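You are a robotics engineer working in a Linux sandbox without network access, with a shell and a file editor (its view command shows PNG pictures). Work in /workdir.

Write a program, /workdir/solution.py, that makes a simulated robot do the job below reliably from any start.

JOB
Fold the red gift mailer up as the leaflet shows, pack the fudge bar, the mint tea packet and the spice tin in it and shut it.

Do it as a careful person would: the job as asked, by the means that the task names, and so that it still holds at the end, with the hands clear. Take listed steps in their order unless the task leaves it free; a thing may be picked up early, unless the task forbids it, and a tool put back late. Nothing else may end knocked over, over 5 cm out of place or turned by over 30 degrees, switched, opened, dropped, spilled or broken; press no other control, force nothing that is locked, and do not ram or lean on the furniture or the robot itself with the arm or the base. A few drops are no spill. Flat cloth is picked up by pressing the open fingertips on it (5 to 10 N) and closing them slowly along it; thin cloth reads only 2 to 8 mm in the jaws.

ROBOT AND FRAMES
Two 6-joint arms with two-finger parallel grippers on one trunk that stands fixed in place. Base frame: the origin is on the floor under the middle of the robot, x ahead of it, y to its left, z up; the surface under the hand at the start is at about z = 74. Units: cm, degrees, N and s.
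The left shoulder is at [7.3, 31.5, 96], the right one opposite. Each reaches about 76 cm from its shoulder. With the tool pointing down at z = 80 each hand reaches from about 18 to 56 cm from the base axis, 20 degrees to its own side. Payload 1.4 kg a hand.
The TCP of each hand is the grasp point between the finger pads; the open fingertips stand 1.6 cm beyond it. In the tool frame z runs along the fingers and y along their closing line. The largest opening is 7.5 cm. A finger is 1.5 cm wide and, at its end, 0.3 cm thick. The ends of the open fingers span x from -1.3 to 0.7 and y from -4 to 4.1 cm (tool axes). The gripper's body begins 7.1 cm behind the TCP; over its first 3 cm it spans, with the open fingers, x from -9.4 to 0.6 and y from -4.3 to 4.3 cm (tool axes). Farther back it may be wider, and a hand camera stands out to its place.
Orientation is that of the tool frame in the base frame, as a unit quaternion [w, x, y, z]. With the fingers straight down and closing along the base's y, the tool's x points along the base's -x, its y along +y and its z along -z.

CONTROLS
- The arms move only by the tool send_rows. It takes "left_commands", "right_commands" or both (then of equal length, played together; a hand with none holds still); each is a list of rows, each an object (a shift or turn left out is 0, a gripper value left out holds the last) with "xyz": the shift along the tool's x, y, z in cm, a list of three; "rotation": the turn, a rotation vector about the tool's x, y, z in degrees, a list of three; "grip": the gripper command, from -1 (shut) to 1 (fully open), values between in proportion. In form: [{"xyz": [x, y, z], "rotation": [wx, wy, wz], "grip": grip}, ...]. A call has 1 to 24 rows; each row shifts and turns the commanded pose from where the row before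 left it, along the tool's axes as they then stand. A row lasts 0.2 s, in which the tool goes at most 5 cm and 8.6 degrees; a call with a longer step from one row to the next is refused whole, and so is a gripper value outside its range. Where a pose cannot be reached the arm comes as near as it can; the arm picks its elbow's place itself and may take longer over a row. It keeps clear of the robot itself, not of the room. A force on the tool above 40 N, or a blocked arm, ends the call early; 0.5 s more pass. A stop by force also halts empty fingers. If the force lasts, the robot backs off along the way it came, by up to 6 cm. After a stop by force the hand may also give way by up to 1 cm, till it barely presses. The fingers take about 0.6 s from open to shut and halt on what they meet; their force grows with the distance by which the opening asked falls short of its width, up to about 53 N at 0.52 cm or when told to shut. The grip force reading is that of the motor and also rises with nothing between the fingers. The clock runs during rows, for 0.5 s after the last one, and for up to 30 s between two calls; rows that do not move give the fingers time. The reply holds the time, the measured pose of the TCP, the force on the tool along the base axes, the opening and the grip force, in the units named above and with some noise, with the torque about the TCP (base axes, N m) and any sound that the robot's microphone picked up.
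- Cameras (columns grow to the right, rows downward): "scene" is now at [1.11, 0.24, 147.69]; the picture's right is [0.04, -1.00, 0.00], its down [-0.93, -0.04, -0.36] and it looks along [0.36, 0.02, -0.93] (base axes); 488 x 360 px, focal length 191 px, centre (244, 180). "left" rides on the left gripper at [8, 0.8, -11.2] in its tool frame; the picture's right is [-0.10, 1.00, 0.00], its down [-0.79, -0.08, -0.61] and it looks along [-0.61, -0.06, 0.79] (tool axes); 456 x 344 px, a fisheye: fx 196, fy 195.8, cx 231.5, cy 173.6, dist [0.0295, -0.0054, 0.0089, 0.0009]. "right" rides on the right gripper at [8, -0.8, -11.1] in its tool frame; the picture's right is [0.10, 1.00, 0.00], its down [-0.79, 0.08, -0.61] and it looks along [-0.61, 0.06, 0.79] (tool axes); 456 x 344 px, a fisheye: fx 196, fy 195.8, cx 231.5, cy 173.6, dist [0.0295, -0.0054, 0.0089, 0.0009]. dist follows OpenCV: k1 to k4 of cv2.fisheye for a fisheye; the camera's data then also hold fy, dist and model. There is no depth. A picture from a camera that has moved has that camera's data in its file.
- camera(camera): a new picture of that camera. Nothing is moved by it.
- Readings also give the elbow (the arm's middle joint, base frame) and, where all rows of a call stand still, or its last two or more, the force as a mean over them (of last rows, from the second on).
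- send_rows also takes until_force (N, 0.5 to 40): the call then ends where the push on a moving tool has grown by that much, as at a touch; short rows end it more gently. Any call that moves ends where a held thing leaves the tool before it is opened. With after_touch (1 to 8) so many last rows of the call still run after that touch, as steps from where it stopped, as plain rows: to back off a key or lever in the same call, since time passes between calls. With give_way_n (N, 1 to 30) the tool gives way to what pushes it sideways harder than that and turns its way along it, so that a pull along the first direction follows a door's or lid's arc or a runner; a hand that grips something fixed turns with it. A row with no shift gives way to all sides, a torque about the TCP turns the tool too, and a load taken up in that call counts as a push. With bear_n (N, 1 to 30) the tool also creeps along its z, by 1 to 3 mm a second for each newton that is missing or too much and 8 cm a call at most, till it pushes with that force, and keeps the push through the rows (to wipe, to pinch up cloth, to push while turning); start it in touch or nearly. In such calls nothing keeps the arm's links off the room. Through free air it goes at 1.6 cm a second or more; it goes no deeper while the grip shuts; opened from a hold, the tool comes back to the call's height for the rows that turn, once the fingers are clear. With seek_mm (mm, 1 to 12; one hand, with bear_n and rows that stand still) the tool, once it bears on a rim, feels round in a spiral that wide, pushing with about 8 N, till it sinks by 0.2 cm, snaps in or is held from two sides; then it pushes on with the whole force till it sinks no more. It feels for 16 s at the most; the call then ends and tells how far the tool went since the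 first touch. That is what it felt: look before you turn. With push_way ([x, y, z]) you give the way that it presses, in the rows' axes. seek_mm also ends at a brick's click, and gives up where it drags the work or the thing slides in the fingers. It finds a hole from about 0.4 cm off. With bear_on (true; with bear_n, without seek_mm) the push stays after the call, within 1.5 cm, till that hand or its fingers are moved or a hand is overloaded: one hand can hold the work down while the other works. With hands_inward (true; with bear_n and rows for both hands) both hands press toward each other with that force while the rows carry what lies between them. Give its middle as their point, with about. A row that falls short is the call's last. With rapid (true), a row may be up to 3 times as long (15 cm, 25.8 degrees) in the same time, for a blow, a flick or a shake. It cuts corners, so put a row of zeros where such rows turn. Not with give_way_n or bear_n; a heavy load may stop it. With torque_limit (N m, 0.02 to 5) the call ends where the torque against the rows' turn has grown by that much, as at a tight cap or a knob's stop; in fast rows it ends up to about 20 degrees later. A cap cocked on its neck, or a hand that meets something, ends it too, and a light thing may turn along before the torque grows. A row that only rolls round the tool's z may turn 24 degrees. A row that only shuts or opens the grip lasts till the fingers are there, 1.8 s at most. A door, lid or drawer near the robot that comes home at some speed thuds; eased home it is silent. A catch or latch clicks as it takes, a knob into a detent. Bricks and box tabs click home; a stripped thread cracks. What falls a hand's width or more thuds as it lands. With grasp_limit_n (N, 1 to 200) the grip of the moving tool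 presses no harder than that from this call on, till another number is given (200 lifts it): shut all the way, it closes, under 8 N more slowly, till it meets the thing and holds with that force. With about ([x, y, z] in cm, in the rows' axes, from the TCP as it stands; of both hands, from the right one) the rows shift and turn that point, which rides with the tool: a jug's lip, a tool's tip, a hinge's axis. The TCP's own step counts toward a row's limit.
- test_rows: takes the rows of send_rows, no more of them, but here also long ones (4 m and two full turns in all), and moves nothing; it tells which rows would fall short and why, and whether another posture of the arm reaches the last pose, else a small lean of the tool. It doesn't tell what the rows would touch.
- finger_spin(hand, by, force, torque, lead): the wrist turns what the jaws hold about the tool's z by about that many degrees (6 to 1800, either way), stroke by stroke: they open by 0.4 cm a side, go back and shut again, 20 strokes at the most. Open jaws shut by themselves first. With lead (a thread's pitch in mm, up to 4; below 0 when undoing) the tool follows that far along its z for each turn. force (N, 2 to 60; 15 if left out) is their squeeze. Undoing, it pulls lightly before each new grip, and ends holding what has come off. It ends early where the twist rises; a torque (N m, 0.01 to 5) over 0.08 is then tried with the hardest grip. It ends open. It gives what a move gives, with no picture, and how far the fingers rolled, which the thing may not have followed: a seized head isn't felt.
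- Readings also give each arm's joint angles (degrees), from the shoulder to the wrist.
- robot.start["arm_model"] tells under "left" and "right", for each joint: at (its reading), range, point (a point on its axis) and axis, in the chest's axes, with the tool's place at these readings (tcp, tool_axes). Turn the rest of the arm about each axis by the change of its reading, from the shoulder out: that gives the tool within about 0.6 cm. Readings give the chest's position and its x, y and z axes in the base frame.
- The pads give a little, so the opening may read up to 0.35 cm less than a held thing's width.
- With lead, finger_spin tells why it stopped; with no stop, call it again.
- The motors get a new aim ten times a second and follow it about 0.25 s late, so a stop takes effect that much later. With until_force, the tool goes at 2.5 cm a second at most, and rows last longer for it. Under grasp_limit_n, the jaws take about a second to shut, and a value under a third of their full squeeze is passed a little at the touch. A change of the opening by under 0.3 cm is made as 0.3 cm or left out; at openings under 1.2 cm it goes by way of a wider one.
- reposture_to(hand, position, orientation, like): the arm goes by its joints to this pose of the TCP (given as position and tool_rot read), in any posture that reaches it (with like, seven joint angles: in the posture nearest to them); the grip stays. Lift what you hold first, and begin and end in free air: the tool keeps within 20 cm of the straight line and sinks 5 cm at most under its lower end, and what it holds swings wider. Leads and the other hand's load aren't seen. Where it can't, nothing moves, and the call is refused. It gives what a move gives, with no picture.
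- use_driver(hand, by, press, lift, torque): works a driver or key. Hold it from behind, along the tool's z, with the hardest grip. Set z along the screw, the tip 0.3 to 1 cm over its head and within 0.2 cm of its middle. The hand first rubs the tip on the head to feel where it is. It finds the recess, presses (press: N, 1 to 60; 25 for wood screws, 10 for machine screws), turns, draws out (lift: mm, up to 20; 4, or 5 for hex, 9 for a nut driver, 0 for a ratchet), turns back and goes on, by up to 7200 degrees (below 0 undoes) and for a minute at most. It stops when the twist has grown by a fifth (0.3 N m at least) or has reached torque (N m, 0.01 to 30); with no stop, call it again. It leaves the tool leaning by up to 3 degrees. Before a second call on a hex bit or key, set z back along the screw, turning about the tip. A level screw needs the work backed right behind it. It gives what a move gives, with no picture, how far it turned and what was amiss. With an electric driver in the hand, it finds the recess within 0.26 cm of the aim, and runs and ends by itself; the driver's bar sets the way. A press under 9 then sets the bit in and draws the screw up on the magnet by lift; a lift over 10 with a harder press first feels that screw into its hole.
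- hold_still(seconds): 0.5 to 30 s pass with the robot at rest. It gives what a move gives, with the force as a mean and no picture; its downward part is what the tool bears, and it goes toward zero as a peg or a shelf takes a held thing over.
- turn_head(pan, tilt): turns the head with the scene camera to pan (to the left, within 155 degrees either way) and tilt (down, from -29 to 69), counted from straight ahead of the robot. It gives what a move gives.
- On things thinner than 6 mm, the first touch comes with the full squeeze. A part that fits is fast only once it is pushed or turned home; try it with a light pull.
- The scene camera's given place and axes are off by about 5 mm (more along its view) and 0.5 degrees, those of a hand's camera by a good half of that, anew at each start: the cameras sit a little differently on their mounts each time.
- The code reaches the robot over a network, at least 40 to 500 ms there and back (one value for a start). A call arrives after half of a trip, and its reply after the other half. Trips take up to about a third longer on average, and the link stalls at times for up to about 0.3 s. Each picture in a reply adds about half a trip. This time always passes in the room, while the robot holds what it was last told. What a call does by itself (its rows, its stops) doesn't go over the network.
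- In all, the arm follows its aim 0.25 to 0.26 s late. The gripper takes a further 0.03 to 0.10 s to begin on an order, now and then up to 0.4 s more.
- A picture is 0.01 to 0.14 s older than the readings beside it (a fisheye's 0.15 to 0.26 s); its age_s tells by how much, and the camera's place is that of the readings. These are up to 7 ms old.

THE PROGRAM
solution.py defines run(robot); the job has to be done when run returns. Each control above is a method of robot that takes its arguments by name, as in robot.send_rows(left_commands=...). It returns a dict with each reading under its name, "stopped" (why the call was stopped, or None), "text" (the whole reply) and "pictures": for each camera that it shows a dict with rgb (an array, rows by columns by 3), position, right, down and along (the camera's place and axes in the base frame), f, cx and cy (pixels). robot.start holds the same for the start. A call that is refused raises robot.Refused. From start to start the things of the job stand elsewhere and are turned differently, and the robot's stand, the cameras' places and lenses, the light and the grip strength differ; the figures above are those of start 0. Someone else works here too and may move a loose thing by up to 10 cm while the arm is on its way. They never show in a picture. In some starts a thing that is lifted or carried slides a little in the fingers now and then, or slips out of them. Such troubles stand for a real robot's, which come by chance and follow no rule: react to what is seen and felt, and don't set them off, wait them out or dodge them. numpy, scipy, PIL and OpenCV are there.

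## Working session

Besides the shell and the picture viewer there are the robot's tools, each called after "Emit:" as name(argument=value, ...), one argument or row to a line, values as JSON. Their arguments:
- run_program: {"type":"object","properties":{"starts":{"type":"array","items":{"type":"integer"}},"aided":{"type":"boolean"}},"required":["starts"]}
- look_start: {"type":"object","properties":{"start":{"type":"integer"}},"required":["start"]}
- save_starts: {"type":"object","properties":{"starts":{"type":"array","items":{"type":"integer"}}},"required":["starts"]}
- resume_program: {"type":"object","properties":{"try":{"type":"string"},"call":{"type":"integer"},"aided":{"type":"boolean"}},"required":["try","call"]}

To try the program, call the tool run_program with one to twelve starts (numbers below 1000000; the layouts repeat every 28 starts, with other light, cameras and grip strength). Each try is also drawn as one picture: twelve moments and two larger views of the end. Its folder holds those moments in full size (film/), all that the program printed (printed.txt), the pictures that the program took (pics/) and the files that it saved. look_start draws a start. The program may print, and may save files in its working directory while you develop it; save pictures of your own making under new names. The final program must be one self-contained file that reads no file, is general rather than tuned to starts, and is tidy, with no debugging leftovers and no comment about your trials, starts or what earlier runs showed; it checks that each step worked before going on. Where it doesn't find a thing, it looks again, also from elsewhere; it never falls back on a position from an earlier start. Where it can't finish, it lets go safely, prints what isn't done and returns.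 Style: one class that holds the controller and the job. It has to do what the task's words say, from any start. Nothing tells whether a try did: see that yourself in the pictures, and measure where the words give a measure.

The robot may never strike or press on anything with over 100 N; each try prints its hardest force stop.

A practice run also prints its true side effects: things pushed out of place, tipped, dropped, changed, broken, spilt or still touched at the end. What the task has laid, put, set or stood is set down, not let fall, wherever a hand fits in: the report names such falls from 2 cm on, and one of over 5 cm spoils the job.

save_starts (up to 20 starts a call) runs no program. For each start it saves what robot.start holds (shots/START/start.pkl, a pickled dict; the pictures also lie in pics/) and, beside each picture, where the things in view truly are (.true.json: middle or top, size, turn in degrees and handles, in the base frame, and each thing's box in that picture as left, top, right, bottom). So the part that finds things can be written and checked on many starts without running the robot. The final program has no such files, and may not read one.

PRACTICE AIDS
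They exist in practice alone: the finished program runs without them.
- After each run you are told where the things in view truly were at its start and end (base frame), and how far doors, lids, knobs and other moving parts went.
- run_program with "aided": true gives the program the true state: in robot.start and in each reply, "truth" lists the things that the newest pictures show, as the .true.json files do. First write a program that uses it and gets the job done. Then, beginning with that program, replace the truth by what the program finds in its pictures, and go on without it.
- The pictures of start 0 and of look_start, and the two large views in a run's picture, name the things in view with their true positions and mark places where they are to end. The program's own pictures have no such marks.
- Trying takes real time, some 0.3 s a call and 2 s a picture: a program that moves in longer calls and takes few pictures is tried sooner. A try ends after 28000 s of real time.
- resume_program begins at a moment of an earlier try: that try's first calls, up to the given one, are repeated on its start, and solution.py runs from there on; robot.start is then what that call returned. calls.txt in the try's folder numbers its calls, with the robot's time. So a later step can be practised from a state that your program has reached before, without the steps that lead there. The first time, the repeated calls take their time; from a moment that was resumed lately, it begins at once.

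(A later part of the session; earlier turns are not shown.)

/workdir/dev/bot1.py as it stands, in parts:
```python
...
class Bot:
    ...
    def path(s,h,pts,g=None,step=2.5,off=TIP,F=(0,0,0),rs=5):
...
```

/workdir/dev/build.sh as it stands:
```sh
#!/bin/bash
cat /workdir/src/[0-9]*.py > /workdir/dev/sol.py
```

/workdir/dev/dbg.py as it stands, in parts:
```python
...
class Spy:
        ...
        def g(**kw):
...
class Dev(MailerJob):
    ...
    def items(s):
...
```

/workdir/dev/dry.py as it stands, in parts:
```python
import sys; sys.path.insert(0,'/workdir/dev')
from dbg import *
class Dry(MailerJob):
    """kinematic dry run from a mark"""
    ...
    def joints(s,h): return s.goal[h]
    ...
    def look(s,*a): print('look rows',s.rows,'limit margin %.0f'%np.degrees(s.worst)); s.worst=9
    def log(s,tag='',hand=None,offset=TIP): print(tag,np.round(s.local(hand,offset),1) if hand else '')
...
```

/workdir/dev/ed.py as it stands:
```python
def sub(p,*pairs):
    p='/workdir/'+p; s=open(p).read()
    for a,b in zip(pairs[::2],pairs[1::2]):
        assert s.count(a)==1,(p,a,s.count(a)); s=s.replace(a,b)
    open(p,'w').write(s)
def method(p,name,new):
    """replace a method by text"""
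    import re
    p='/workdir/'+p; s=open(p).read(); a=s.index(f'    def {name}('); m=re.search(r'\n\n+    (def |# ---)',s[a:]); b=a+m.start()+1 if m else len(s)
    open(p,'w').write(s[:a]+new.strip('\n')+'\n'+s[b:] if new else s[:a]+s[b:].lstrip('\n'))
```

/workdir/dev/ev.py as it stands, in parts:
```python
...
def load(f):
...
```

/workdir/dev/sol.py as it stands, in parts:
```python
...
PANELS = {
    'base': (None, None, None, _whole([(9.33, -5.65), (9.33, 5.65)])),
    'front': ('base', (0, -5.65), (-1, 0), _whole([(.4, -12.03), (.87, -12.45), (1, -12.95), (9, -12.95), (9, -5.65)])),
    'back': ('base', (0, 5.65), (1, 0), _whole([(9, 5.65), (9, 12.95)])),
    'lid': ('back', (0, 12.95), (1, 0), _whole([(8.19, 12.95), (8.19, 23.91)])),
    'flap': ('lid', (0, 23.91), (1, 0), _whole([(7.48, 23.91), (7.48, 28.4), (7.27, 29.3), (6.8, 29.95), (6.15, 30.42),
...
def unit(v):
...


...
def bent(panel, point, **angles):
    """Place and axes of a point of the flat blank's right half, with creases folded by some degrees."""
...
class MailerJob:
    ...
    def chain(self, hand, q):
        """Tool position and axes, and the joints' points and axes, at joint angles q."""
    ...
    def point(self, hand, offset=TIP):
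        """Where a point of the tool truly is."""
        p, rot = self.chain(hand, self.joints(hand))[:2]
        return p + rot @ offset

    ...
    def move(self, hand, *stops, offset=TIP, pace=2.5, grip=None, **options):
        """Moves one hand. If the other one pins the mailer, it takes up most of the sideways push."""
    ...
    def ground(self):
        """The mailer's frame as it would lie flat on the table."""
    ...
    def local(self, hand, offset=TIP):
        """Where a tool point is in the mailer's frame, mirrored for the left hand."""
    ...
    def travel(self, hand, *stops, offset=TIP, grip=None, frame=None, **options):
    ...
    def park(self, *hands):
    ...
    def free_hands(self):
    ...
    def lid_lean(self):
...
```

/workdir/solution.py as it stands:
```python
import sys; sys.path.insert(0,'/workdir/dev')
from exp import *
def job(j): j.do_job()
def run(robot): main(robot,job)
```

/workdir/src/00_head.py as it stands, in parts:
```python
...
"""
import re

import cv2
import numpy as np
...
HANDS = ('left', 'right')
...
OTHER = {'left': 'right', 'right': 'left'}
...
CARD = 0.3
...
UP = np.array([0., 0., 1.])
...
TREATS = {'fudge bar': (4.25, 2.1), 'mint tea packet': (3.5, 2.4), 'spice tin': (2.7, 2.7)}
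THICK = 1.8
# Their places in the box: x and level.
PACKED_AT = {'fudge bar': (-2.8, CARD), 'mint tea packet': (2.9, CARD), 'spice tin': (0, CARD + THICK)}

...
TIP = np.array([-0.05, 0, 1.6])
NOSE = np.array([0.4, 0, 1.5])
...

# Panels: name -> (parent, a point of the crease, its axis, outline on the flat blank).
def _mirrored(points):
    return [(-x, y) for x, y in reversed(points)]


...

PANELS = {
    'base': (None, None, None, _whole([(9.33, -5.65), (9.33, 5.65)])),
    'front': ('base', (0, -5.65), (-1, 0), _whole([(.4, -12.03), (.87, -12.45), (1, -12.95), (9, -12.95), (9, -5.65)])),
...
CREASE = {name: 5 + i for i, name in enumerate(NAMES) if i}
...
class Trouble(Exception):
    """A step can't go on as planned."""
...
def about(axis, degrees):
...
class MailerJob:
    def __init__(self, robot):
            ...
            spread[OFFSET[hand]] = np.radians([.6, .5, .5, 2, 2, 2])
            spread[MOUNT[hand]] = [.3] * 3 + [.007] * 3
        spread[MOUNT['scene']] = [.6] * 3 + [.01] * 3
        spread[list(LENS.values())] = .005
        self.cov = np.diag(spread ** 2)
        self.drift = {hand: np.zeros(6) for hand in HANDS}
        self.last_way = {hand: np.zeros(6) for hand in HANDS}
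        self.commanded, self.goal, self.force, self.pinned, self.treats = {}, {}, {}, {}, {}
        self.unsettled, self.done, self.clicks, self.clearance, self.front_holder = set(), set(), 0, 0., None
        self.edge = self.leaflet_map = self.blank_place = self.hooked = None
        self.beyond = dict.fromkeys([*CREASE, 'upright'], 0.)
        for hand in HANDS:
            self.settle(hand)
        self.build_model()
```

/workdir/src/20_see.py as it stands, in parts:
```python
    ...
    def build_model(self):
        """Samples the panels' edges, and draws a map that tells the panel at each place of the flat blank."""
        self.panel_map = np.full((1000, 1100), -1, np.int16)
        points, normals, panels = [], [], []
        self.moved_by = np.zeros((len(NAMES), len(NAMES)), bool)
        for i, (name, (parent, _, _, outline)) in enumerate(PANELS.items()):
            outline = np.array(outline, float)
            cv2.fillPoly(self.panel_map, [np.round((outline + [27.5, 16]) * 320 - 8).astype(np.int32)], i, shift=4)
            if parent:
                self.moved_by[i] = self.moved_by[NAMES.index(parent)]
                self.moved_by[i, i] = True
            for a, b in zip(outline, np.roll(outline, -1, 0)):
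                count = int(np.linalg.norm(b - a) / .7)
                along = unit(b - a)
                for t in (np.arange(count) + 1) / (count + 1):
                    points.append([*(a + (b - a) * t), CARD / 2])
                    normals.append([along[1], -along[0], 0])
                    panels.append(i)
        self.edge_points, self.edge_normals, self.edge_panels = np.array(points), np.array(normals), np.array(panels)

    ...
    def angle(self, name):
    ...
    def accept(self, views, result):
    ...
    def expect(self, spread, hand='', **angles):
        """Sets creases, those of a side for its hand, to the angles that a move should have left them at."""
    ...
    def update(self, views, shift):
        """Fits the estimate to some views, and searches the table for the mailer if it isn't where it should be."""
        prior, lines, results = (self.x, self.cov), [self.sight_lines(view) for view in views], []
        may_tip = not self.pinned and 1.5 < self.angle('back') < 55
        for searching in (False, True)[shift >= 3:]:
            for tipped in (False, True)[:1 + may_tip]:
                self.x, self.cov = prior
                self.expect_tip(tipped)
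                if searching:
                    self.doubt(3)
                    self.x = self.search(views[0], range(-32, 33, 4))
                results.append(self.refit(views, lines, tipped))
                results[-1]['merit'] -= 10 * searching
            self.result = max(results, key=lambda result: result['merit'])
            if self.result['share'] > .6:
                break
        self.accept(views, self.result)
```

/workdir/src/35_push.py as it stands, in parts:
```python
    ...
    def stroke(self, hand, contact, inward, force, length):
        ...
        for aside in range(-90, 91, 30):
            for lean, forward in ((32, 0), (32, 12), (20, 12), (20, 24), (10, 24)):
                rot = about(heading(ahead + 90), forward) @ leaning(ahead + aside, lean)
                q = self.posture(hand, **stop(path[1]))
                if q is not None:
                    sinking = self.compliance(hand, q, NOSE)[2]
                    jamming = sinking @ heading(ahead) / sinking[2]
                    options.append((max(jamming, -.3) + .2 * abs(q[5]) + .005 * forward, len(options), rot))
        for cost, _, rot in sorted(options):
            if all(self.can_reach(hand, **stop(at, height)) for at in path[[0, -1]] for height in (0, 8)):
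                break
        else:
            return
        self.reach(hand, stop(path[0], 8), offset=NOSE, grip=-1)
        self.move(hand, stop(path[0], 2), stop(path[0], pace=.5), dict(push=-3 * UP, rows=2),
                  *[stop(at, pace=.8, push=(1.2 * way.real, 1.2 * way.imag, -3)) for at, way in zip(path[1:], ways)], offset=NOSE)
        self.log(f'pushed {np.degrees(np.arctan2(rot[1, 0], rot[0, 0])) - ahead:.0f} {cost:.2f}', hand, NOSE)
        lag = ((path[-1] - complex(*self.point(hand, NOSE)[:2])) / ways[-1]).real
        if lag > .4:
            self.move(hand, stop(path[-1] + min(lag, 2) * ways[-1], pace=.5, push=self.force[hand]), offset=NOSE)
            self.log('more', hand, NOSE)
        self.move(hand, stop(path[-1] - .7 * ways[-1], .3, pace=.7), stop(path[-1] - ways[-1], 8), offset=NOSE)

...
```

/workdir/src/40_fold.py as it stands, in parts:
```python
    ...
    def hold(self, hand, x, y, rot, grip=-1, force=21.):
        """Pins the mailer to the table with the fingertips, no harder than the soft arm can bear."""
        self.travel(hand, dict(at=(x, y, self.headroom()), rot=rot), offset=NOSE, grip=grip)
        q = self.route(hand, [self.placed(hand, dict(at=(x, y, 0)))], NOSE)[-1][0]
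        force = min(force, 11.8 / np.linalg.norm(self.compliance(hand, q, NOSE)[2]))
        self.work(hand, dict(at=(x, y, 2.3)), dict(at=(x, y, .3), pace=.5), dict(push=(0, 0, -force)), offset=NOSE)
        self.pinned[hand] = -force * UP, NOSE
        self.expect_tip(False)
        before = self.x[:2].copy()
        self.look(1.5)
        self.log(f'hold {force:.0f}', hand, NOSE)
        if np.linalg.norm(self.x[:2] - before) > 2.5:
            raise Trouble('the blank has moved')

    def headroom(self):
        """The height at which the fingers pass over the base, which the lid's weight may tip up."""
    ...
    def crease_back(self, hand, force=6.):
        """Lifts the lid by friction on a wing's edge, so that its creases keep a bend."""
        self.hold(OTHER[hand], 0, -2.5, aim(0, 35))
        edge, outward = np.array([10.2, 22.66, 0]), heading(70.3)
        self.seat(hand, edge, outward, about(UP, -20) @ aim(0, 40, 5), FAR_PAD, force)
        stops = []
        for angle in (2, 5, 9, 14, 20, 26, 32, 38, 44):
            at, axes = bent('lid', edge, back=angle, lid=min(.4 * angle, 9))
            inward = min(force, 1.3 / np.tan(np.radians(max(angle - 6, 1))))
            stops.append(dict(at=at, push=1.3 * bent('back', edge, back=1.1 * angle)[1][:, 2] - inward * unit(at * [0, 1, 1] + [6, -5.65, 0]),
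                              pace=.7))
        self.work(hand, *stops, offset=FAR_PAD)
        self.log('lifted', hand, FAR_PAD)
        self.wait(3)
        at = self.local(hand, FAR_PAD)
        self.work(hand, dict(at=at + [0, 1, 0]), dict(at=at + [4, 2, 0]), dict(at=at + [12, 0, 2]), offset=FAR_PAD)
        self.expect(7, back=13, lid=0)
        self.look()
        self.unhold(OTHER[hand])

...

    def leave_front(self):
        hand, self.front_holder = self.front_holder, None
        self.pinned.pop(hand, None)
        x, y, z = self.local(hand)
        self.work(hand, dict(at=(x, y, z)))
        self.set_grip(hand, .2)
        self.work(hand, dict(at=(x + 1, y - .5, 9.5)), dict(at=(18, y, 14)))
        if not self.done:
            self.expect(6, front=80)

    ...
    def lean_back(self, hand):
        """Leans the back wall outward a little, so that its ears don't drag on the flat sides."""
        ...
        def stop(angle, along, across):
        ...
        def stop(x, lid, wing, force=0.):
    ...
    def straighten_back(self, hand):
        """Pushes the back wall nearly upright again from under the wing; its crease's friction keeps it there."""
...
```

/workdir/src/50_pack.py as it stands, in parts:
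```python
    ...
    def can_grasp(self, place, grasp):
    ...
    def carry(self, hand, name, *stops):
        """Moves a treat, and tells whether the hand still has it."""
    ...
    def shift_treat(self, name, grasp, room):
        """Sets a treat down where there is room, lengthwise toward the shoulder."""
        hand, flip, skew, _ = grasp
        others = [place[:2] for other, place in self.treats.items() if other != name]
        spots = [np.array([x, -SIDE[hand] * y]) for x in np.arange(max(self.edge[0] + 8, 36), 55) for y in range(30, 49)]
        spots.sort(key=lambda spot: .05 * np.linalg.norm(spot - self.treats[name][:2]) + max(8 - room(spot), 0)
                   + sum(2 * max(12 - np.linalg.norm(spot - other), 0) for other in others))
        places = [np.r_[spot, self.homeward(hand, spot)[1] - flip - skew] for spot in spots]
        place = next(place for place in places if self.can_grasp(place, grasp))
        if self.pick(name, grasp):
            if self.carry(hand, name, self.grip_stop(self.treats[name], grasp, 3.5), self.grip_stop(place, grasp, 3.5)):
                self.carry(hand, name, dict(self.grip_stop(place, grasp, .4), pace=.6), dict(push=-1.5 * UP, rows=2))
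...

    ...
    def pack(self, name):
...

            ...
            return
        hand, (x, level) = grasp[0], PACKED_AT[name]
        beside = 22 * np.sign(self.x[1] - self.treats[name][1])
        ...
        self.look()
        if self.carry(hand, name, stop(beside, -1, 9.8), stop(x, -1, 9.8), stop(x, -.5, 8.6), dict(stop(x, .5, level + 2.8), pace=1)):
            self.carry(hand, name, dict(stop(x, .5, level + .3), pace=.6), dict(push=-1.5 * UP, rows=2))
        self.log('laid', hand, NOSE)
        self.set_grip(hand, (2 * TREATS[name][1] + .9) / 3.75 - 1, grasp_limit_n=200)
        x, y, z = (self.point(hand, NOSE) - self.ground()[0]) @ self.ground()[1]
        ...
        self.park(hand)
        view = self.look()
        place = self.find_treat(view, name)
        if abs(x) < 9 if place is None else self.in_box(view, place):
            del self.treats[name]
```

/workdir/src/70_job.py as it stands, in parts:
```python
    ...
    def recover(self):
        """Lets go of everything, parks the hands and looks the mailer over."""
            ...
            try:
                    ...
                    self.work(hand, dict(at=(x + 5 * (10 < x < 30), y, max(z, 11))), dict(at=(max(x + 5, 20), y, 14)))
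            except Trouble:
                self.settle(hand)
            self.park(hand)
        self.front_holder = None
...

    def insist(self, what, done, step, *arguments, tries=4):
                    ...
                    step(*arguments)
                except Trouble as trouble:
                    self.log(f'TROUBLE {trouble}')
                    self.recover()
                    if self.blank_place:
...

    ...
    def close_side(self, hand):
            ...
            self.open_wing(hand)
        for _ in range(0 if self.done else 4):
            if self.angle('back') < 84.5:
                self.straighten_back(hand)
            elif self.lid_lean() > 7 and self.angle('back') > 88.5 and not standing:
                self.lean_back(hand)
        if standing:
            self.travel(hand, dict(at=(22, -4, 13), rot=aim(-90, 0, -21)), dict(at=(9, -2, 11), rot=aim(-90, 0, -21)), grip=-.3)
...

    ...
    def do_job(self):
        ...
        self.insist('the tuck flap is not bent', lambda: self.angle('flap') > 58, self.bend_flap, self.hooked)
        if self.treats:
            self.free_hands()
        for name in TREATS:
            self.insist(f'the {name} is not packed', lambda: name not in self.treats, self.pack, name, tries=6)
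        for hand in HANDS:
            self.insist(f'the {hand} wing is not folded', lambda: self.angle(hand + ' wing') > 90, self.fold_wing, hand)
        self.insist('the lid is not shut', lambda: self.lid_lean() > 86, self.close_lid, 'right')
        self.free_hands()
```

```bash
cd /workdir; cat > /tmp/e1.py <<'EOF'
import sys; sys.path.insert(0,'/workdir/dev')
from ed import *
sub('src/50_pack.py',
"""        if self.carry(hand, name, stop(beside, -1, 9.8), stop(x, -1, 9.8), stop(x, -.5, 8.6), dict(stop(x, .5, level + 2.8), pace=1)):
            self.carry(hand, name, dict(stop(x, .5, level + .3), pace=.6), dict(push=-1.5 * UP, rows=2))
""",
"""        if self.carry(hand, name, stop(beside, -1, 9.8), stop(x, -1, 9.8), stop(x, -.5, 8.6), dict(stop(x, .5, level + 2.8), pace=1)):
            self.carry(hand, name, dict(stop(x, y, level + 1.3), pace=.6), dict(stop(x, y, level + .3), pace=.6),
                       dict(push=-1.5 * UP, rows=2))
""",
"hand, (x, level) = grasp[0], PACKED_AT[name]","hand, (x, y, level) = grasp[0], PACKED_AT[name]",
"        view = self.look()\n","        view = self.look(1)\n",
"""        except Trouble as trouble:
            self.log(str(trouble))
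            return False""","""        except Trouble:
            self.log('carry failed')
            return False""")
sub('src/00_head.py',
"""# Their places in the box: x and level.
PACKED_AT = {'fudge bar': (-2.8, CARD), 'mint tea packet': (2.9, CARD), 'spice tin': (0, CARD + THICK)}""",
"""# Where the fingertips set them down in the box, toward the back so that the tuck flap has room.
PACKED_AT = {'fudge bar': (-2.8, 1.3, CARD), 'mint tea packet': (2.9, 1.6, CARD), 'spice tin': (0, 1.1, CARD + THICK)}""")
sub('src/70_job.py',
"""        for _ in range(0 if self.done else 4):
            if self.angle('back') < 84.5:
                self.straighten_back(hand)
            elif self.lid_lean() > 7 and self.angle('back') > 88.5 and not standing:
                self.lean_back(hand)
""",
"""        for _ in range(0 if self.done else 2):
            if self.angle('front') < 85.5:
                self.straighten_front()
            if self.angle('back') < (87 if standing else 84.5):
                self.straighten_back(hand)
""")
sub('src/40_fold.py',
"""    def leave_front(self):""",
'''    def straighten_front(self):
        """Turns the hand on the front wall about that wall's crease, till the wall stands upright."""
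        hand, (origin, axes) = self.front_holder, self.ground()
        p, rot = self.chain(hand, self.goal[hand])[:2]
        crease, swing = origin + axes @ [0, -5.65, 0], about(-axes[:, 0], min(88.5 - self.angle('front'), 7))
        self.move(hand, dict(at=crease + swing @ (p + rot @ TIP - crease), rot=swing @ rot, push=self.pinned[hand][0], rows=4))
        self.expect(3, front=87.5)
        self.look(1)

    def leave_front(self):''',
"""        self.travel(hand, dict(at=(x, y, self.headroom()), rot=rot), offset=NOSE, grip=grip)
""","""        if self.local(OTHER[hand])[0] < 12:
            self.park(OTHER[hand])
        self.travel(hand, dict(at=(x, y, self.headroom()), rot=rot), offset=NOSE, grip=grip)
""")
sub('src/20_see.py',
"""            self.result = max(results, key=lambda result: result['merit'])
            if self.result['share'] > .6:
                break
        self.accept(views, self.result)""",
"""            best = max(results, key=lambda result: result['merit'])
            if best['share'] > .6:
                break
        self.accept(views, best)""")
EOF
python3 /tmp/e1.py; bash dev/build.sh; grep -n "self.result" dev/*.py | head; cat dev/dry.py | head -40; grep -n "self.log\|self.score\|plan_cost" src/*.py | wc -l; python3 -m pyflakes --version; python3 --version
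```

```text
import sys; sys.path.insert(0,'/workdir/dev')
from dbg import *
class Dry(MailerJob):
    """kinematic dry run from a mark"""
    def __init__(s,f):
        s.__dict__.update(pickle.load(open(f,'rb'))['state']); s.build_model(); s.rows=0; s.reading=dict(s.reading); s.worst=9
    def joints(s,h): return s.goal[h]
    def send(s,targets,**k):
        s.rows+=len(targets)
    def command(s,h,q,f,o):
        s.worst=min(s.worst,np.abs(s.arms[h]['limits']-q[:,None]).min()); return MailerJob.command(s,h,q,f,o)
    def wait(s,t): pass
    def anchor(s,h): pass
    def look(s,*a): print('look rows',s.rows,'limit margin %.0f'%np.degrees(s.worst)); s.worst=9
    def log(s,tag='',hand=None,offset=TIP): print(tag,np.round(s.local(hand,offset),1) if hand else '')
if __name__=='__main__':
    j=Dry('runs/094_start14/m_476.pkl'); j.fold_wing('right'); j.fold_wing('left'); j.close_lid('right')
    j=Dry('runs/094_start12/m_443.pkl'); j.open_wing('right'); j.take_front('right'); j.open_wing('left')
48
Python 3.13.15
python3.13: No module named pyflakes
```

```bash
cd /workdir; cat > /tmp/e2.py <<'EOF'
import sys; sys.path.insert(0,'/workdir/dev')
from ed import *
sub('src/70_job.py',
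"""                except Trouble as trouble:
                    self.log(f'TROUBLE {trouble}')
""","""                except (Trouble, self.robot.Refused):
                    self.log(f'TROUBLE {sys.exc_info()[1]}')
""",
"lambda: name not in self.treats, self.pack","lambda: name in self.packed, self.pack",
"""        if self.treats:
            self.free_hands()
        for name in TREATS:""","""        if len(self.packed) < len(TREATS):
            self.free_hands()
        for name in TREATS:""",
"""self.close_lid, 'right')
        self.free_hands()""",
'''self.close_lid, 'right')
        self.free_hands()

    def give_up(self, reason):
        """Lets go, and tells what is left to do."""
        left = [f'close the {hand} side' for hand in HANDS if hand not in self.done]
        left += [f'pack the {name}' for name in TREATS if name not in self.packed] + ['shut the lid'] * bool(self.lid_lean() <= 86)
        print(f"Stopped because {reason}. Not done: {', '.join(left) or 'park the hands'}.")
        try:
            self.recover()
        except (Trouble, self.robot.Refused):
            print('The hands could not be parked.')


def run(robot):
    job = MailerJob(robot)
    try:
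        job.do_job()
    except (Trouble, robot.Refused) as reason:
        job.give_up(reason)''')
sub('src/50_pack.py',
"""            del self.treats[name]""","""            del self.treats[name]
            self.packed.add(name)""",
"""        place = next(place for place in places if self.can_grasp(place, grasp))
""","""        place = next((place for place in places if self.can_grasp(place, grasp)), None)
        if place is None:
            raise Trouble(f'there is no room for the {name}')
""")
sub('src/00_head.py',
"        self.unsettled, self.done, self.clicks, self.clearance, self.front_holder = set(), set(), 0, 0., None\n        self.edge = self.leaflet_map = self.blank_place = self.hooked = None\n",
"        self.unsettled, self.done, self.packed = set(), set(), set()\n        self.clicks, self.clearance = 0, 0.\n        self.edge = self.leaflet_map = self.blank_place = self.hooked = self.front_holder = None\n",
"import re\n","import re\nimport sys\n",
"""# Panels: name -> (parent, a point of the crease, its axis, outline on the flat blank).
def _mirrored""","""
def _mirrored""",
"PANELS = {\n","# Panels: name -> (parent, a point of the crease, its axis, outline on the flat blank).\nPANELS = {\n")
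sub('src/35_push.py',
"""        for cost, _, rot in sorted(options):""","""        for *_, rot in sorted(options):""",
""" - ahead:.0f} {cost:.2f}'""",""" - ahead:.0f}'""")
EOF
python3 /tmp/e2.py
cat > dev/final.py <<'EOF'
"""src -> final.py: drops the development lines"""
import glob,re,ast,sys
text=''.join(open(f).read().rstrip('\n')+'\n' for f in sorted(glob.glob('/workdir/src/[0-9]*.py')))
lines=[l for l in text.split('\n') if not re.match(r'\s*(self\.log\(|self\.score = |self\.plan_cost = |import sys$)',l)]
text='\n'.join(lines)
text=re.sub(r'\n+(    # -----)',r'\n\n\1',text)
tree=ast.parse(text)
assert 'self.log' not in text and 'sys.' not in text
# unused locals and methods
for f in ast.walk(tree):
    if isinstance(f,ast.FunctionDef):
        st={n.id for n in ast.walk(f) if isinstance(n,ast.Name) and isinstance(n.ctx,ast.Store)}|{a.arg for a in f.args.args}
        ld={n.id for n in ast.walk(f) if isinstance(n,ast.Name) and isinstance(n.ctx,ast.Load)}
        if st-ld-{'_','self'}: print('unused in',f.name,st-ld-{'_','self'})
        if len(re.findall(r'\b'+f.name+r'\b',text))<2 and f.name not in('run','__init__'): print('never called',f.name)
for n in tree.body:
    if isinstance(n,ast.Assign):
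        for t in n.targets:
            if isinstance(t,ast.Name) and len(re.findall(r'\b'+t.id+r'\b',text))<2: print('unused',t.id)
open('/workdir/dev/final_solution.py','w').write(text)
print(len(text.split('\n')),'lines, longest',max(map(len,text.split('\n'))))
EOF
bash dev/build.sh; python3 dev/final.py
cat > /tmp/d.py <<'EOF'
import sys; sys.path.insert(0,'/workdir/dev')
from dry import *
import glob
d='runs/098_start25'
for f in sorted(glob.glob(d+'/m_*.pkl')):
    s=pickle.load(open(f,'rb'))['state']
    if s['front_holder'] and not s['done']:
        j=Dry(f); j.packed=set(); h=j.front_holder; print(f,h,j.angle('front'),j.local(h)); j.x[CREASE['front']]=np.radians(81); j.straighten_front(); print(j.local(h)); j.give_up('test'); break
EOF
python3 /tmp/d.py
```

```text
unused in build_model {'name'}
unused in crease_back {'axes'}
1936 lines, longest 142
runs/098_start25/m_263.pkl right 83.2402171852789 [ 3.98 -7.68  4.2 ]
look rows 4 limit margin 47
[ 3.98 -7.15  4.42]
Stopped because test. Not done: close the left side, close the right side, pack the fudge bar, pack the mint tea packet, pack the spice tin, shut the lid.
```

```bash
cd /workdir; cat > /tmp/d.py <<'EOF'
import sys; sys.path.insert(0,'/workdir/dev')
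from dry import *
import glob
for d in sorted(glob.glob('runs/098_start*')):
  out=[]
  for f in sorted(glob.glob(d+'/m_[0-9]*.pkl')):
    m=pickle.load(open(f,'rb')); s=m['state']
    if s['front_holder'] and not s['done']:
        j=Dry(f); h=j.front_holder; g=j.local(h); q=MailerJob.joints(j,h); p,r=j.chain(h,q)[:2]; o,B=j.ground(); a=(p+r@TIP-o)@B
        yy=r[:,1]@B; yy*=np.sign(yy[1])
        out.append(f"g{g[1]:.1f} a{a[1]:.1f} tool{90-np.degrees(np.arcsin(yy[2])):.0f} fr{m['truth']['front']['now']:.0f}")
  print(d[-2:],' | '.join(out))
EOF
python3 /tmp/d.py
```

```text
12 g-5.6 a-5.8 tool88 fr88 | g-5.6 a-5.8 tool88 fr88 | g-5.6 a-5.8 tool88 fr88
14 g-7.9 a-6.6 tool85 fr83 | g-7.9 a-6.6 tool84 fr83 | g-8.0 a-6.6 tool84 fr83
15 g-6.1 a-6.0 tool87 fr87 | g-6.1 a-6.0 tool87 fr87 | g-6.0 a-5.9 tool87 fr87
17 g-6.1 a-6.6 tool88 fr87 | g-6.1 a-6.5 tool88 fr87 | g-6.1 a-6.4 tool88 fr87
18 g-6.2 a-5.9 tool86 fr85 | g-6.2 a-5.9 tool86 fr85 | g-6.2 a-5.9 tool86 fr85
20 g-6.0 a-5.8 tool87 fr87 | g-6.0 a-5.9 tool87 fr87 | g-6.0 a-5.9 tool87 fr87
21 g-6.2 a-5.9 tool86 fr85 | g-6.3 a-5.9 tool85 fr85 | g-6.3 a-6.0 tool85 fr85
23 g-5.4 a-5.9 tool88 fr88 | g-5.4 a-5.9 tool88 fr88 | g-5.5 a-5.9 tool88 fr88
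24 g-7.3 a-6.3 tool85 fr83 | g-7.3 a-6.2 tool85 fr83 | g-7.3 a-6.2 tool85 fr83
25 g-7.7 a-6.4 tool83 fr82 | g-7.9 a-6.5 tool83 fr82 | g-8.0 a-6.6 tool83 fr82 | g-7.9 a-6.5 tool83 fr82 | g-7.8 a-6.5 tool83 fr82 | g-7.9 a-6.6 tool83 fr83
26 g-5.6 a-5.8 tool88 fr87 | g-5.6 a-5.8 tool88 fr87 | g-5.7 a-5.8 tool88 fr87
t4 g-5.9 a-6.1 tool87 fr87 | g-6.0 a-6.1 tool87 fr87 | g-6.0 a-6.1 tool87 fr87
```

```bash
cd /workdir; cat > /tmp/e3.py <<'EOF'
import sys; sys.path.insert(0,'/workdir/dev')
from ed import *
sub('src/40_fold.py',
"""        p, rot = self.chain(hand, self.goal[hand])[:2]
        crease, swing = origin + axes @ [0, -5.65, 0], about(-axes[:, 0], min(88.5 - self.angle('front'), 7))""",
"""        p, rot = self.chain(hand, self.joints(hand))[:2]
        crease, swing = origin + axes @ [0, -5.65, 0], about(-axes[:, 0], min(88 - self.angle('front'), 7))""",
"""            at, axes = bent('lid', edge, back=angle, lid=min(.4 * angle, 9))
            inward""","""            at = bent('lid', edge, back=angle, lid=min(.4 * angle, 9))[0]
            inward""",
"""            stops.append(dict(at=at, push=1.3 * bent('back', edge, back=1.1 * angle)[1][:, 2] - inward * unit(at * [0, 1, 1] + [6, -5.65, 0]),
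                              pace=.7))""",
"""            upward = 1.3 * bent('back', edge, back=1.1 * angle)[1][:, 2]
            stops.append(dict(at=at, push=upward - inward * unit(at * [0, 1, 1] + [6, -5.65, 0]), pace=.7))""")
sub('src/20_see.py',"for i, (name, (parent, _, _, outline)) in enumerate(PANELS.items()):","for i, (parent, _, _, outline) in enumerate(PANELS.values()):")
EOF
python3 /tmp/e3.py; bash dev/build.sh; python3 dev/final.py; cp dev/final_solution.py solution.py; python3 -c "
import solution,pickle
class R: pass
r=R(); r.start=pickle.load(open('shots/0/start.pkl','rb')); j=solution.MailerJob(r); print(j.x.shape)"; tail -45 solution.py
```

```text
1936 lines, longest 137
(55,)
            self.take_front(OTHER[hand])
            self.catch_flap(hand)
            self.leave_front()
            self.park(OTHER[hand])
            self.shut_lid(hand)
        self.press_lid(hand)

    def do_job(self):
        self.insist('the blank is not found', lambda: self.blank_place, self.calibrate)
        self.insist('the front wall is not up', lambda: self.angle('front') > 70, self.raise_front, tries=12)
        if not self.done:
            self.insist('the back wall is not up', lambda: self.angle('back') > 86, self.raise_rear, tries=6)
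        for hand in (OTHER[self.hooked], self.hooked):
            if hand in self.done:
                continue
            for wall in ('back', 'front'):
                self.insist(f'the {hand} {wall} ear is not in', lambda: self.angle(f'{hand} {wall} ear') > 82, self.fold_ear, hand, wall)
            self.insist(f'the {hand} side is not latched', lambda: hand in self.done, self.close_side, hand, tries=6)
        self.insist('the tuck flap is not bent', lambda: self.angle('flap') > 58, self.bend_flap, self.hooked)
        if len(self.packed) < len(TREATS):
            self.free_hands()
        for name in TREATS:
            self.insist(f'the {name} is not packed', lambda: name in self.packed, self.pack, name, tries=6)
        for hand in HANDS:
            self.insist(f'the {hand} wing is not folded', lambda: self.angle(hand + ' wing') > 90, self.fold_wing, hand)
        self.insist('the lid is not shut', lambda: self.lid_lean() > 86, self.close_lid, 'right')
        self.free_hands()

    def give_up(self, reason):
        """Lets go, and tells what is left to do."""
        left = [f'close the {hand} side' for hand in HANDS if hand not in self.done]
        left += [f'pack the {name}' for name in TREATS if name not in self.packed] + ['shut the lid'] * bool(self.lid_lean() <= 86)
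        print(f"Stopped because {reason}. Not done: {', '.join(left) or 'park the hands'}.")
        try:
            self.recover()
        except (Trouble, self.robot.Refused):
            print('The hands could not be parked.')


def run(robot):
    job = MailerJob(robot)
    try:
        job.do_job()
    except (Trouble, robot.Refused) as reason:
        job.give_up(reason)
```

Emit:
run_program(
  starts=[28,29,30,31,34,35,41,42,45,50,53,36],
  aided=false,
)

```text
start 28: the program ran to its end; ended at 1282 s after 605 calls; force stops 0; side effects: none; picture: runs/099_start28/film.png
truly, at the start (base frame, cm): red gift mailer middle [32.0, 9.2, 74.1], turned -108.0 degrees; fudge bar middle [42.1, 36.6, 74.9], turned 139.0 degrees; red gift mailer inside top [32.4, 9.0, 74.3], turned -108.0 degrees; mint tea packet middle [54.6, 30.0, 74.9], turned -149.0 degrees; spice tin middle [58.2, -20.1, 74.9], turned -178.0 degrees; red gift mailer right outer wall middle [28.0, -3.2, 74.1], turned to -0.0 degrees (shut 90.0, open 0.0); red gift mailer left wall top middle [37.2, 25.3, 74.1], turned to 0.0 degrees (shut 90.0, open 0.0); red gift mailer right wall top middle [26.8, -7.0, 74.1], turned to 0.0 degrees (shut 90.0, open 0.0); red gift mailer left outer wall middle [36.0, 21.5, 74.1], turned to -0.0 degrees (shut 90.0, open 0.0); red gift mailer left inner wall middle [38.5, 29.1, 74.1], turned to 0.0 degrees (shut 90.0, open 0.0); red gift mailer right inner wall middle [25.6, -10.7, 74.1], turned to 0.0 degrees (shut 90.0, open 0.0); red gift mailer right front ear middle [19.7, 1.0, 74.1], turned to -0.0 degrees (shut 90.0, open 0.0); red gift mailer left front ear middle [26.8, 22.9, 74.1], turned to -0.0 degrees (shut 90.0,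 open 0.0); red gift mailer right back ear middle [37.2, -4.6, 74.1], turned to 0.0 degrees (shut 90.0, open 0.0); red gift mailer left back ear middle [44.3, 17.3, 74.1], turned to 0.0 degrees (shut 90.0, open 0.0); red gift mailer front wall middle [23.2, 12.0, 74.1], turned to -0.0 degrees (shut 90.0, open 0.0)
truly, at the end (base frame, cm): red gift mailer middle [40.6, -0.9, 74.1], turned -87.0 degrees; red gift mailer right wall top middle [41.1, -9.9, 81.5], turned to 81.2 degrees (shut 90.0, open 0.0); red gift mailer right outer wall middle [41.1, -10.2, 77.8], turned to 89.7 degrees (shut 90.0, open 0.0); red gift mailer right inner wall middle [41.1, -9.5, 78.0], turned to 98.2 degrees (shut 90.0, open 0.0); red gift mailer right lid wing middle [41.2, -8.5, 78.6], turned to 100.6 degrees (shut 90.0, open 0.0); red gift mailer left wall top middle [40.1, 8.1, 81.5], turned to 80.3 degrees (shut 90.0, open 0.0); red gift mailer left outer wall middle [40.1, 8.5, 77.8], turned to 89.7 degrees (shut 90.0, open 0.0); red gift mailer left inner wall middle [40.1, 7.8, 78.0], turned to 99.0 degrees (shut 90.0, open 0.0); red gift mailer left lid wing middle [40.4, 6.8, 78.6], turned to 101.2 degrees (shut 90.0, open 0.0)
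truly, parts that move: red gift mailer right outer wall turns from 90 (shut) to 0 (open) degrees: -0 at the start, -0 to 90.4 on the way, 89.7 at the end; red gift mailer left wall top turns from 90 (shut) to 0 (open) degrees: 0 at the start, -0.3 to 98.1 on the way, 80.3 at the end; red gift mailer right wall top turns from 90 (shut) to 0 (open) degrees: 0 at the start, -1 to 99.4 on the way, 81.2 at the end; red gift mailer left outer wall turns from 90 (shut) to 0 (open) degrees: -0 at the start, -1.7 to 90.4 on the way, 89.7 at the end; red gift mailer left inner wall turns from 90 (shut) to 0 (open) degrees: 0 at the start, 0 to 110.1 on the way, 99 at the end; red gift mailer right inner wall turns from 90 (shut) to 0 (open) degrees: 0 at the start, -0.8 to 110.9 on the way, 98.2 at the end; red gift mailer right front ear turns from 90 (shut) to 0 (open) degrees: -0 at the start, -6.8 to 153.5 on the way, 89.5 at the end; red gift mailer left front ear turns from 90 (shut) to 0 (open) degrees: -0 at the start, -6.8 to 153.3 on the way, 89.5 at the end

start 29: the program ran to its end; ended at 1097 s after 624 calls; force stops 0; side effects: none; picture: runs/099_start29/film.png
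truly, at the start (base frame, cm): red gift mailer middle [37.6, -14.2, 74.1], turned 31.0 degrees; fudge bar middle [45.9, 25.7, 74.9], turned -28.0 degrees; red gift mailer inside top [37.4, -13.9, 74.3], turned 31.0 degrees; mint tea packet middle [32.8, 25.8, 74.9], turned -66.0 degrees; spice tin middle [37.2, -45.2, 74.9], turned 127.0 degrees; red gift mailer left front ear middle [32.5, -28.1, 74.1], turned to -0.0 degrees (shut 90.0, open 0.0); red gift mailer left outer wall middle [26.5, -21.0, 74.1], turned to -0.0 degrees (shut 90.0, open 0.0); red gift mailer left wall top middle [23.1, -23.1, 74.1], turned to 0.0 degrees (shut 90.0, open 0.0); red gift mailer front wall middle [42.4, -22.2, 74.1], turned to 0.0 degrees (shut 90.0, open 0.0); red gift mailer left inner wall middle [19.7, -25.1, 74.1], turned to 0.0 degrees (shut 90.0, open 0.0); red gift mailer left back ear middle [23.0, -12.4, 74.1], turned to 0.0 degrees (shut 90.0, open 0.0); red gift mailer lid middle [28.1, 1.5, 74.1], turned to -0.0 degrees (shut 90.0, open 0.0); red gift mailer tuck flap middle [23.5, 9.0, 74.1], turned to -0.0 degrees (shut 90.0, open 0.0); red gift mailer back wall middle [32.8, -6.3, 74.1], turned to -0.0 degrees (shut 90.0, open 0.0); red gift mailer right lid wing middle [37.4, 7.1, 74.1], turned to 0.0 degrees (shut 90.0, open 0.0); red gift mailer left lid wing middle [18.8, -4.2, 74.1], turned to 0.0 degrees (shut 90.0, open 0.0)
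truly, at the end (base frame, cm): red gift mailer middle [40.7, 0.0, 74.1], turned -89.0 degrees; red gift mailer left wall top middle [40.5, 9.0, 81.5], turned to 80.7 degrees (shut 90.0, open 0.0); red gift mailer right wall top middle [40.8, -9.1, 81.5], turned to 80.4 degrees (shut 90.0, open 0.0); red gift mailer left outer wall middle [40.5, 9.3, 77.8], turned to 89.7 degrees (shut 90.0, open 0.0); red gift mailer right outer wall middle [40.8, -9.4, 77.8], turned to 89.7 degrees (shut 90.0, open 0.0); red gift mailer left inner wall middle [40.5, 8.6, 78.0], turned to 98.7 degrees (shut 90.0, open 0.0); red gift mailer right inner wall middle [40.8, -8.7, 78.0], turned to 98.9 degrees (shut 90.0, open 0.0); red gift mailer left lid wing middle [40.7, 7.8, 78.5], turned to 97.4 degrees (shut 90.0, open 0.0); red gift mailer right lid wing middle [41.0, -7.7, 78.6], turned to 100.8 degrees (shut 90.0, open 0.0)
truly, parts that move: red gift mailer left front ear turns from 90 (shut) to 0 (open) degrees: -0 at the start, -9.9 to 155.8 on the way, 89.5 at the end; red gift mailer left outer wall turns from 90 (shut) to 0 (open) degrees: -0 at the start, -1.5 to 90.5 on the way, 89.7 at the end; red gift mailer left wall top turns from 90 (shut) to 0 (open) degrees: 0 at the start, -0.3 to 97.3 on the way, 80.7 at the end; red gift mailer front wall turns from 90 (shut) to 0 (open) degrees: 0 at the start, 0 to 139.9 on the way, 89.4 at the end; red gift mailer left inner wall turns from 90 (shut) to 0 (open) degrees: 0 at the start, 0 to 109.9 on the way, 98.7 at the end; red gift mailer left back ear turns from 90 (shut) to 0 (open) degrees: 0 at the start, -44.2 to 157.6 on the way, 89.5 at the end; red gift mailer lid turns from 90 (shut) to 0 (open) degrees: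 -0 at the start, -48.4 to 91.5 on the way, 91.5 at the end; red gift mailer tuck flap turns from 90 (shut) to 0 (open) degrees: -0 at the start, -0 to 122.7 on the way, 88.2 at the end

start 30: the program ran to its end; ended at 1068 s after 621 calls; force stops 0; side effects: none; picture: runs/099_start30/film.png
truly, at the start (base frame, cm): red gift mailer middle [32.4, 10.6, 74.1], turned -82.0 degrees; fudge bar middle [23.9, 38.5, 74.9], turned -154.0 degrees; red gift mailer inside top [32.8, 10.7, 74.3], turned -82.0 degrees; mint tea packet middle [40.3, 44.9, 74.9], turned -33.0 degrees; spice tin middle [33.3, -22.5, 74.9], turned -150.0 degrees; red gift mailer right front ear middle [24.9, -2.1, 74.1], turned to -0.0 degrees (shut 90.0, open 0.0); red gift mailer left inner wall middle [29.5, 31.3, 74.1], turned to 0.0 degrees (shut 90.0, open 0.0); red gift mailer left wall top middle [30.1, 27.4, 74.1], turned to 0.0 degrees (shut 90.0, open 0.0); red gift mailer right outer wall middle [34.1, -2.3, 74.1], turned to -0.0 degrees (shut 90.0, open 0.0); red gift mailer front wall middle [23.2, 9.3, 74.1], turned to -0.0 degrees (shut 90.0, open 0.0); red gift mailer right wall top middle [34.7, -6.2, 74.1], turned to 0.0 degrees (shut 90.0, open 0.0); red gift mailer left outer wall middle [30.6, 23.5, 74.1], turned to -0.0 degrees (shut 90.0, open 0.0); red gift mailer left front ear middle [21.7, 20.8, 74.1], turned to -0.0 degrees (shut 90.0, open 0.0); red gift mailer right inner wall middle [35.2, -10.1, 74.1], turned to 0.0 degrees (shut 90.0, open 0.0); red gift mailer right back ear middle [43.0, 0.4, 74.1], turned to 0.0 degrees (shut 90.0, open 0.0); red gift mailer left back ear middle [39.9, 23.3, 74.1], turned to 0.0 degrees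 (shut 90.0, open 0.0)
truly, at the end (base frame, cm): red gift mailer middle [39.5, -0.6, 74.1], turned -90.0 degrees; red gift mailer right wall top middle [39.5, -9.6, 81.5], turned to 80.8 degrees (shut 90.0, open 0.0); red gift mailer left wall top middle [39.4, 8.4, 81.5], turned to 80.5 degrees (shut 90.0, open 0.0); red gift mailer right outer wall middle [39.5, -9.9, 77.8], turned to 89.7 degrees (shut 90.0, open 0.0); red gift mailer left outer wall middle [39.4, 8.8, 77.8], turned to 89.7 degrees (shut 90.0, open 0.0); red gift mailer right inner wall middle [39.5, -9.2, 78.0], turned to 98.6 degrees (shut 90.0, open 0.0); red gift mailer left inner wall middle [39.4, 8.1, 78.0], turned to 98.9 degrees (shut 90.0, open 0.0); red gift mailer right lid wing middle [39.7, -8.5, 78.5], turned to 96.6 degrees (shut 90.0, open 0.0); red gift mailer left lid wing middle [39.7, 7.2, 78.5], turned to 99.2 degrees (shut 90.0, open 0.0)
truly, parts that move: red gift mailer right front ear turns from 90 (shut) to 0 (open) degrees: -0 at the start, -9.3 to 158.3 on the way, 89.5 at the end; red gift mailer left inner wall turns from 90 (shut) to 0 (open) degrees: 0 at the start, -1 to 111 on the way, 98.9 at the end; red gift mailer left wall top turns from 90 (shut) to 0 (open) degrees: 0 at the start, -1.1 to 99.2 on the way, 80.5 at the end; red gift mailer right outer wall turns from 90 (shut) to 0 (open) degrees: -0 at the start, -1.5 to 90.5 on the way, 89.7 at the end; red gift mailer front wall turns from 90 (shut) to 0 (open) degrees: -0 at the start, -0.1 to 139.6 on the way, 89.4 at the end; red gift mailer right wall top turns from 90 (shut) to 0 (open) degrees: 0 at the start, -0.8 to 97.4 on the way, 80.8 at the end; red gift mailer left outer wall turns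 from 90 (shut) to 0 (open) degrees: -0 at the start, -0 to 90.4 on the way, 89.7 at the end; red gift mailer left front ear turns from 90 (shut) to 0 (open) degrees: -0 at the start, -9.3 to 155.7 on the way, 89.5 at the end

start 31: the program ran to its end; ended at 969 s after 575 calls; force stops 0; side effects: none; picture: runs/099_start31/film.png
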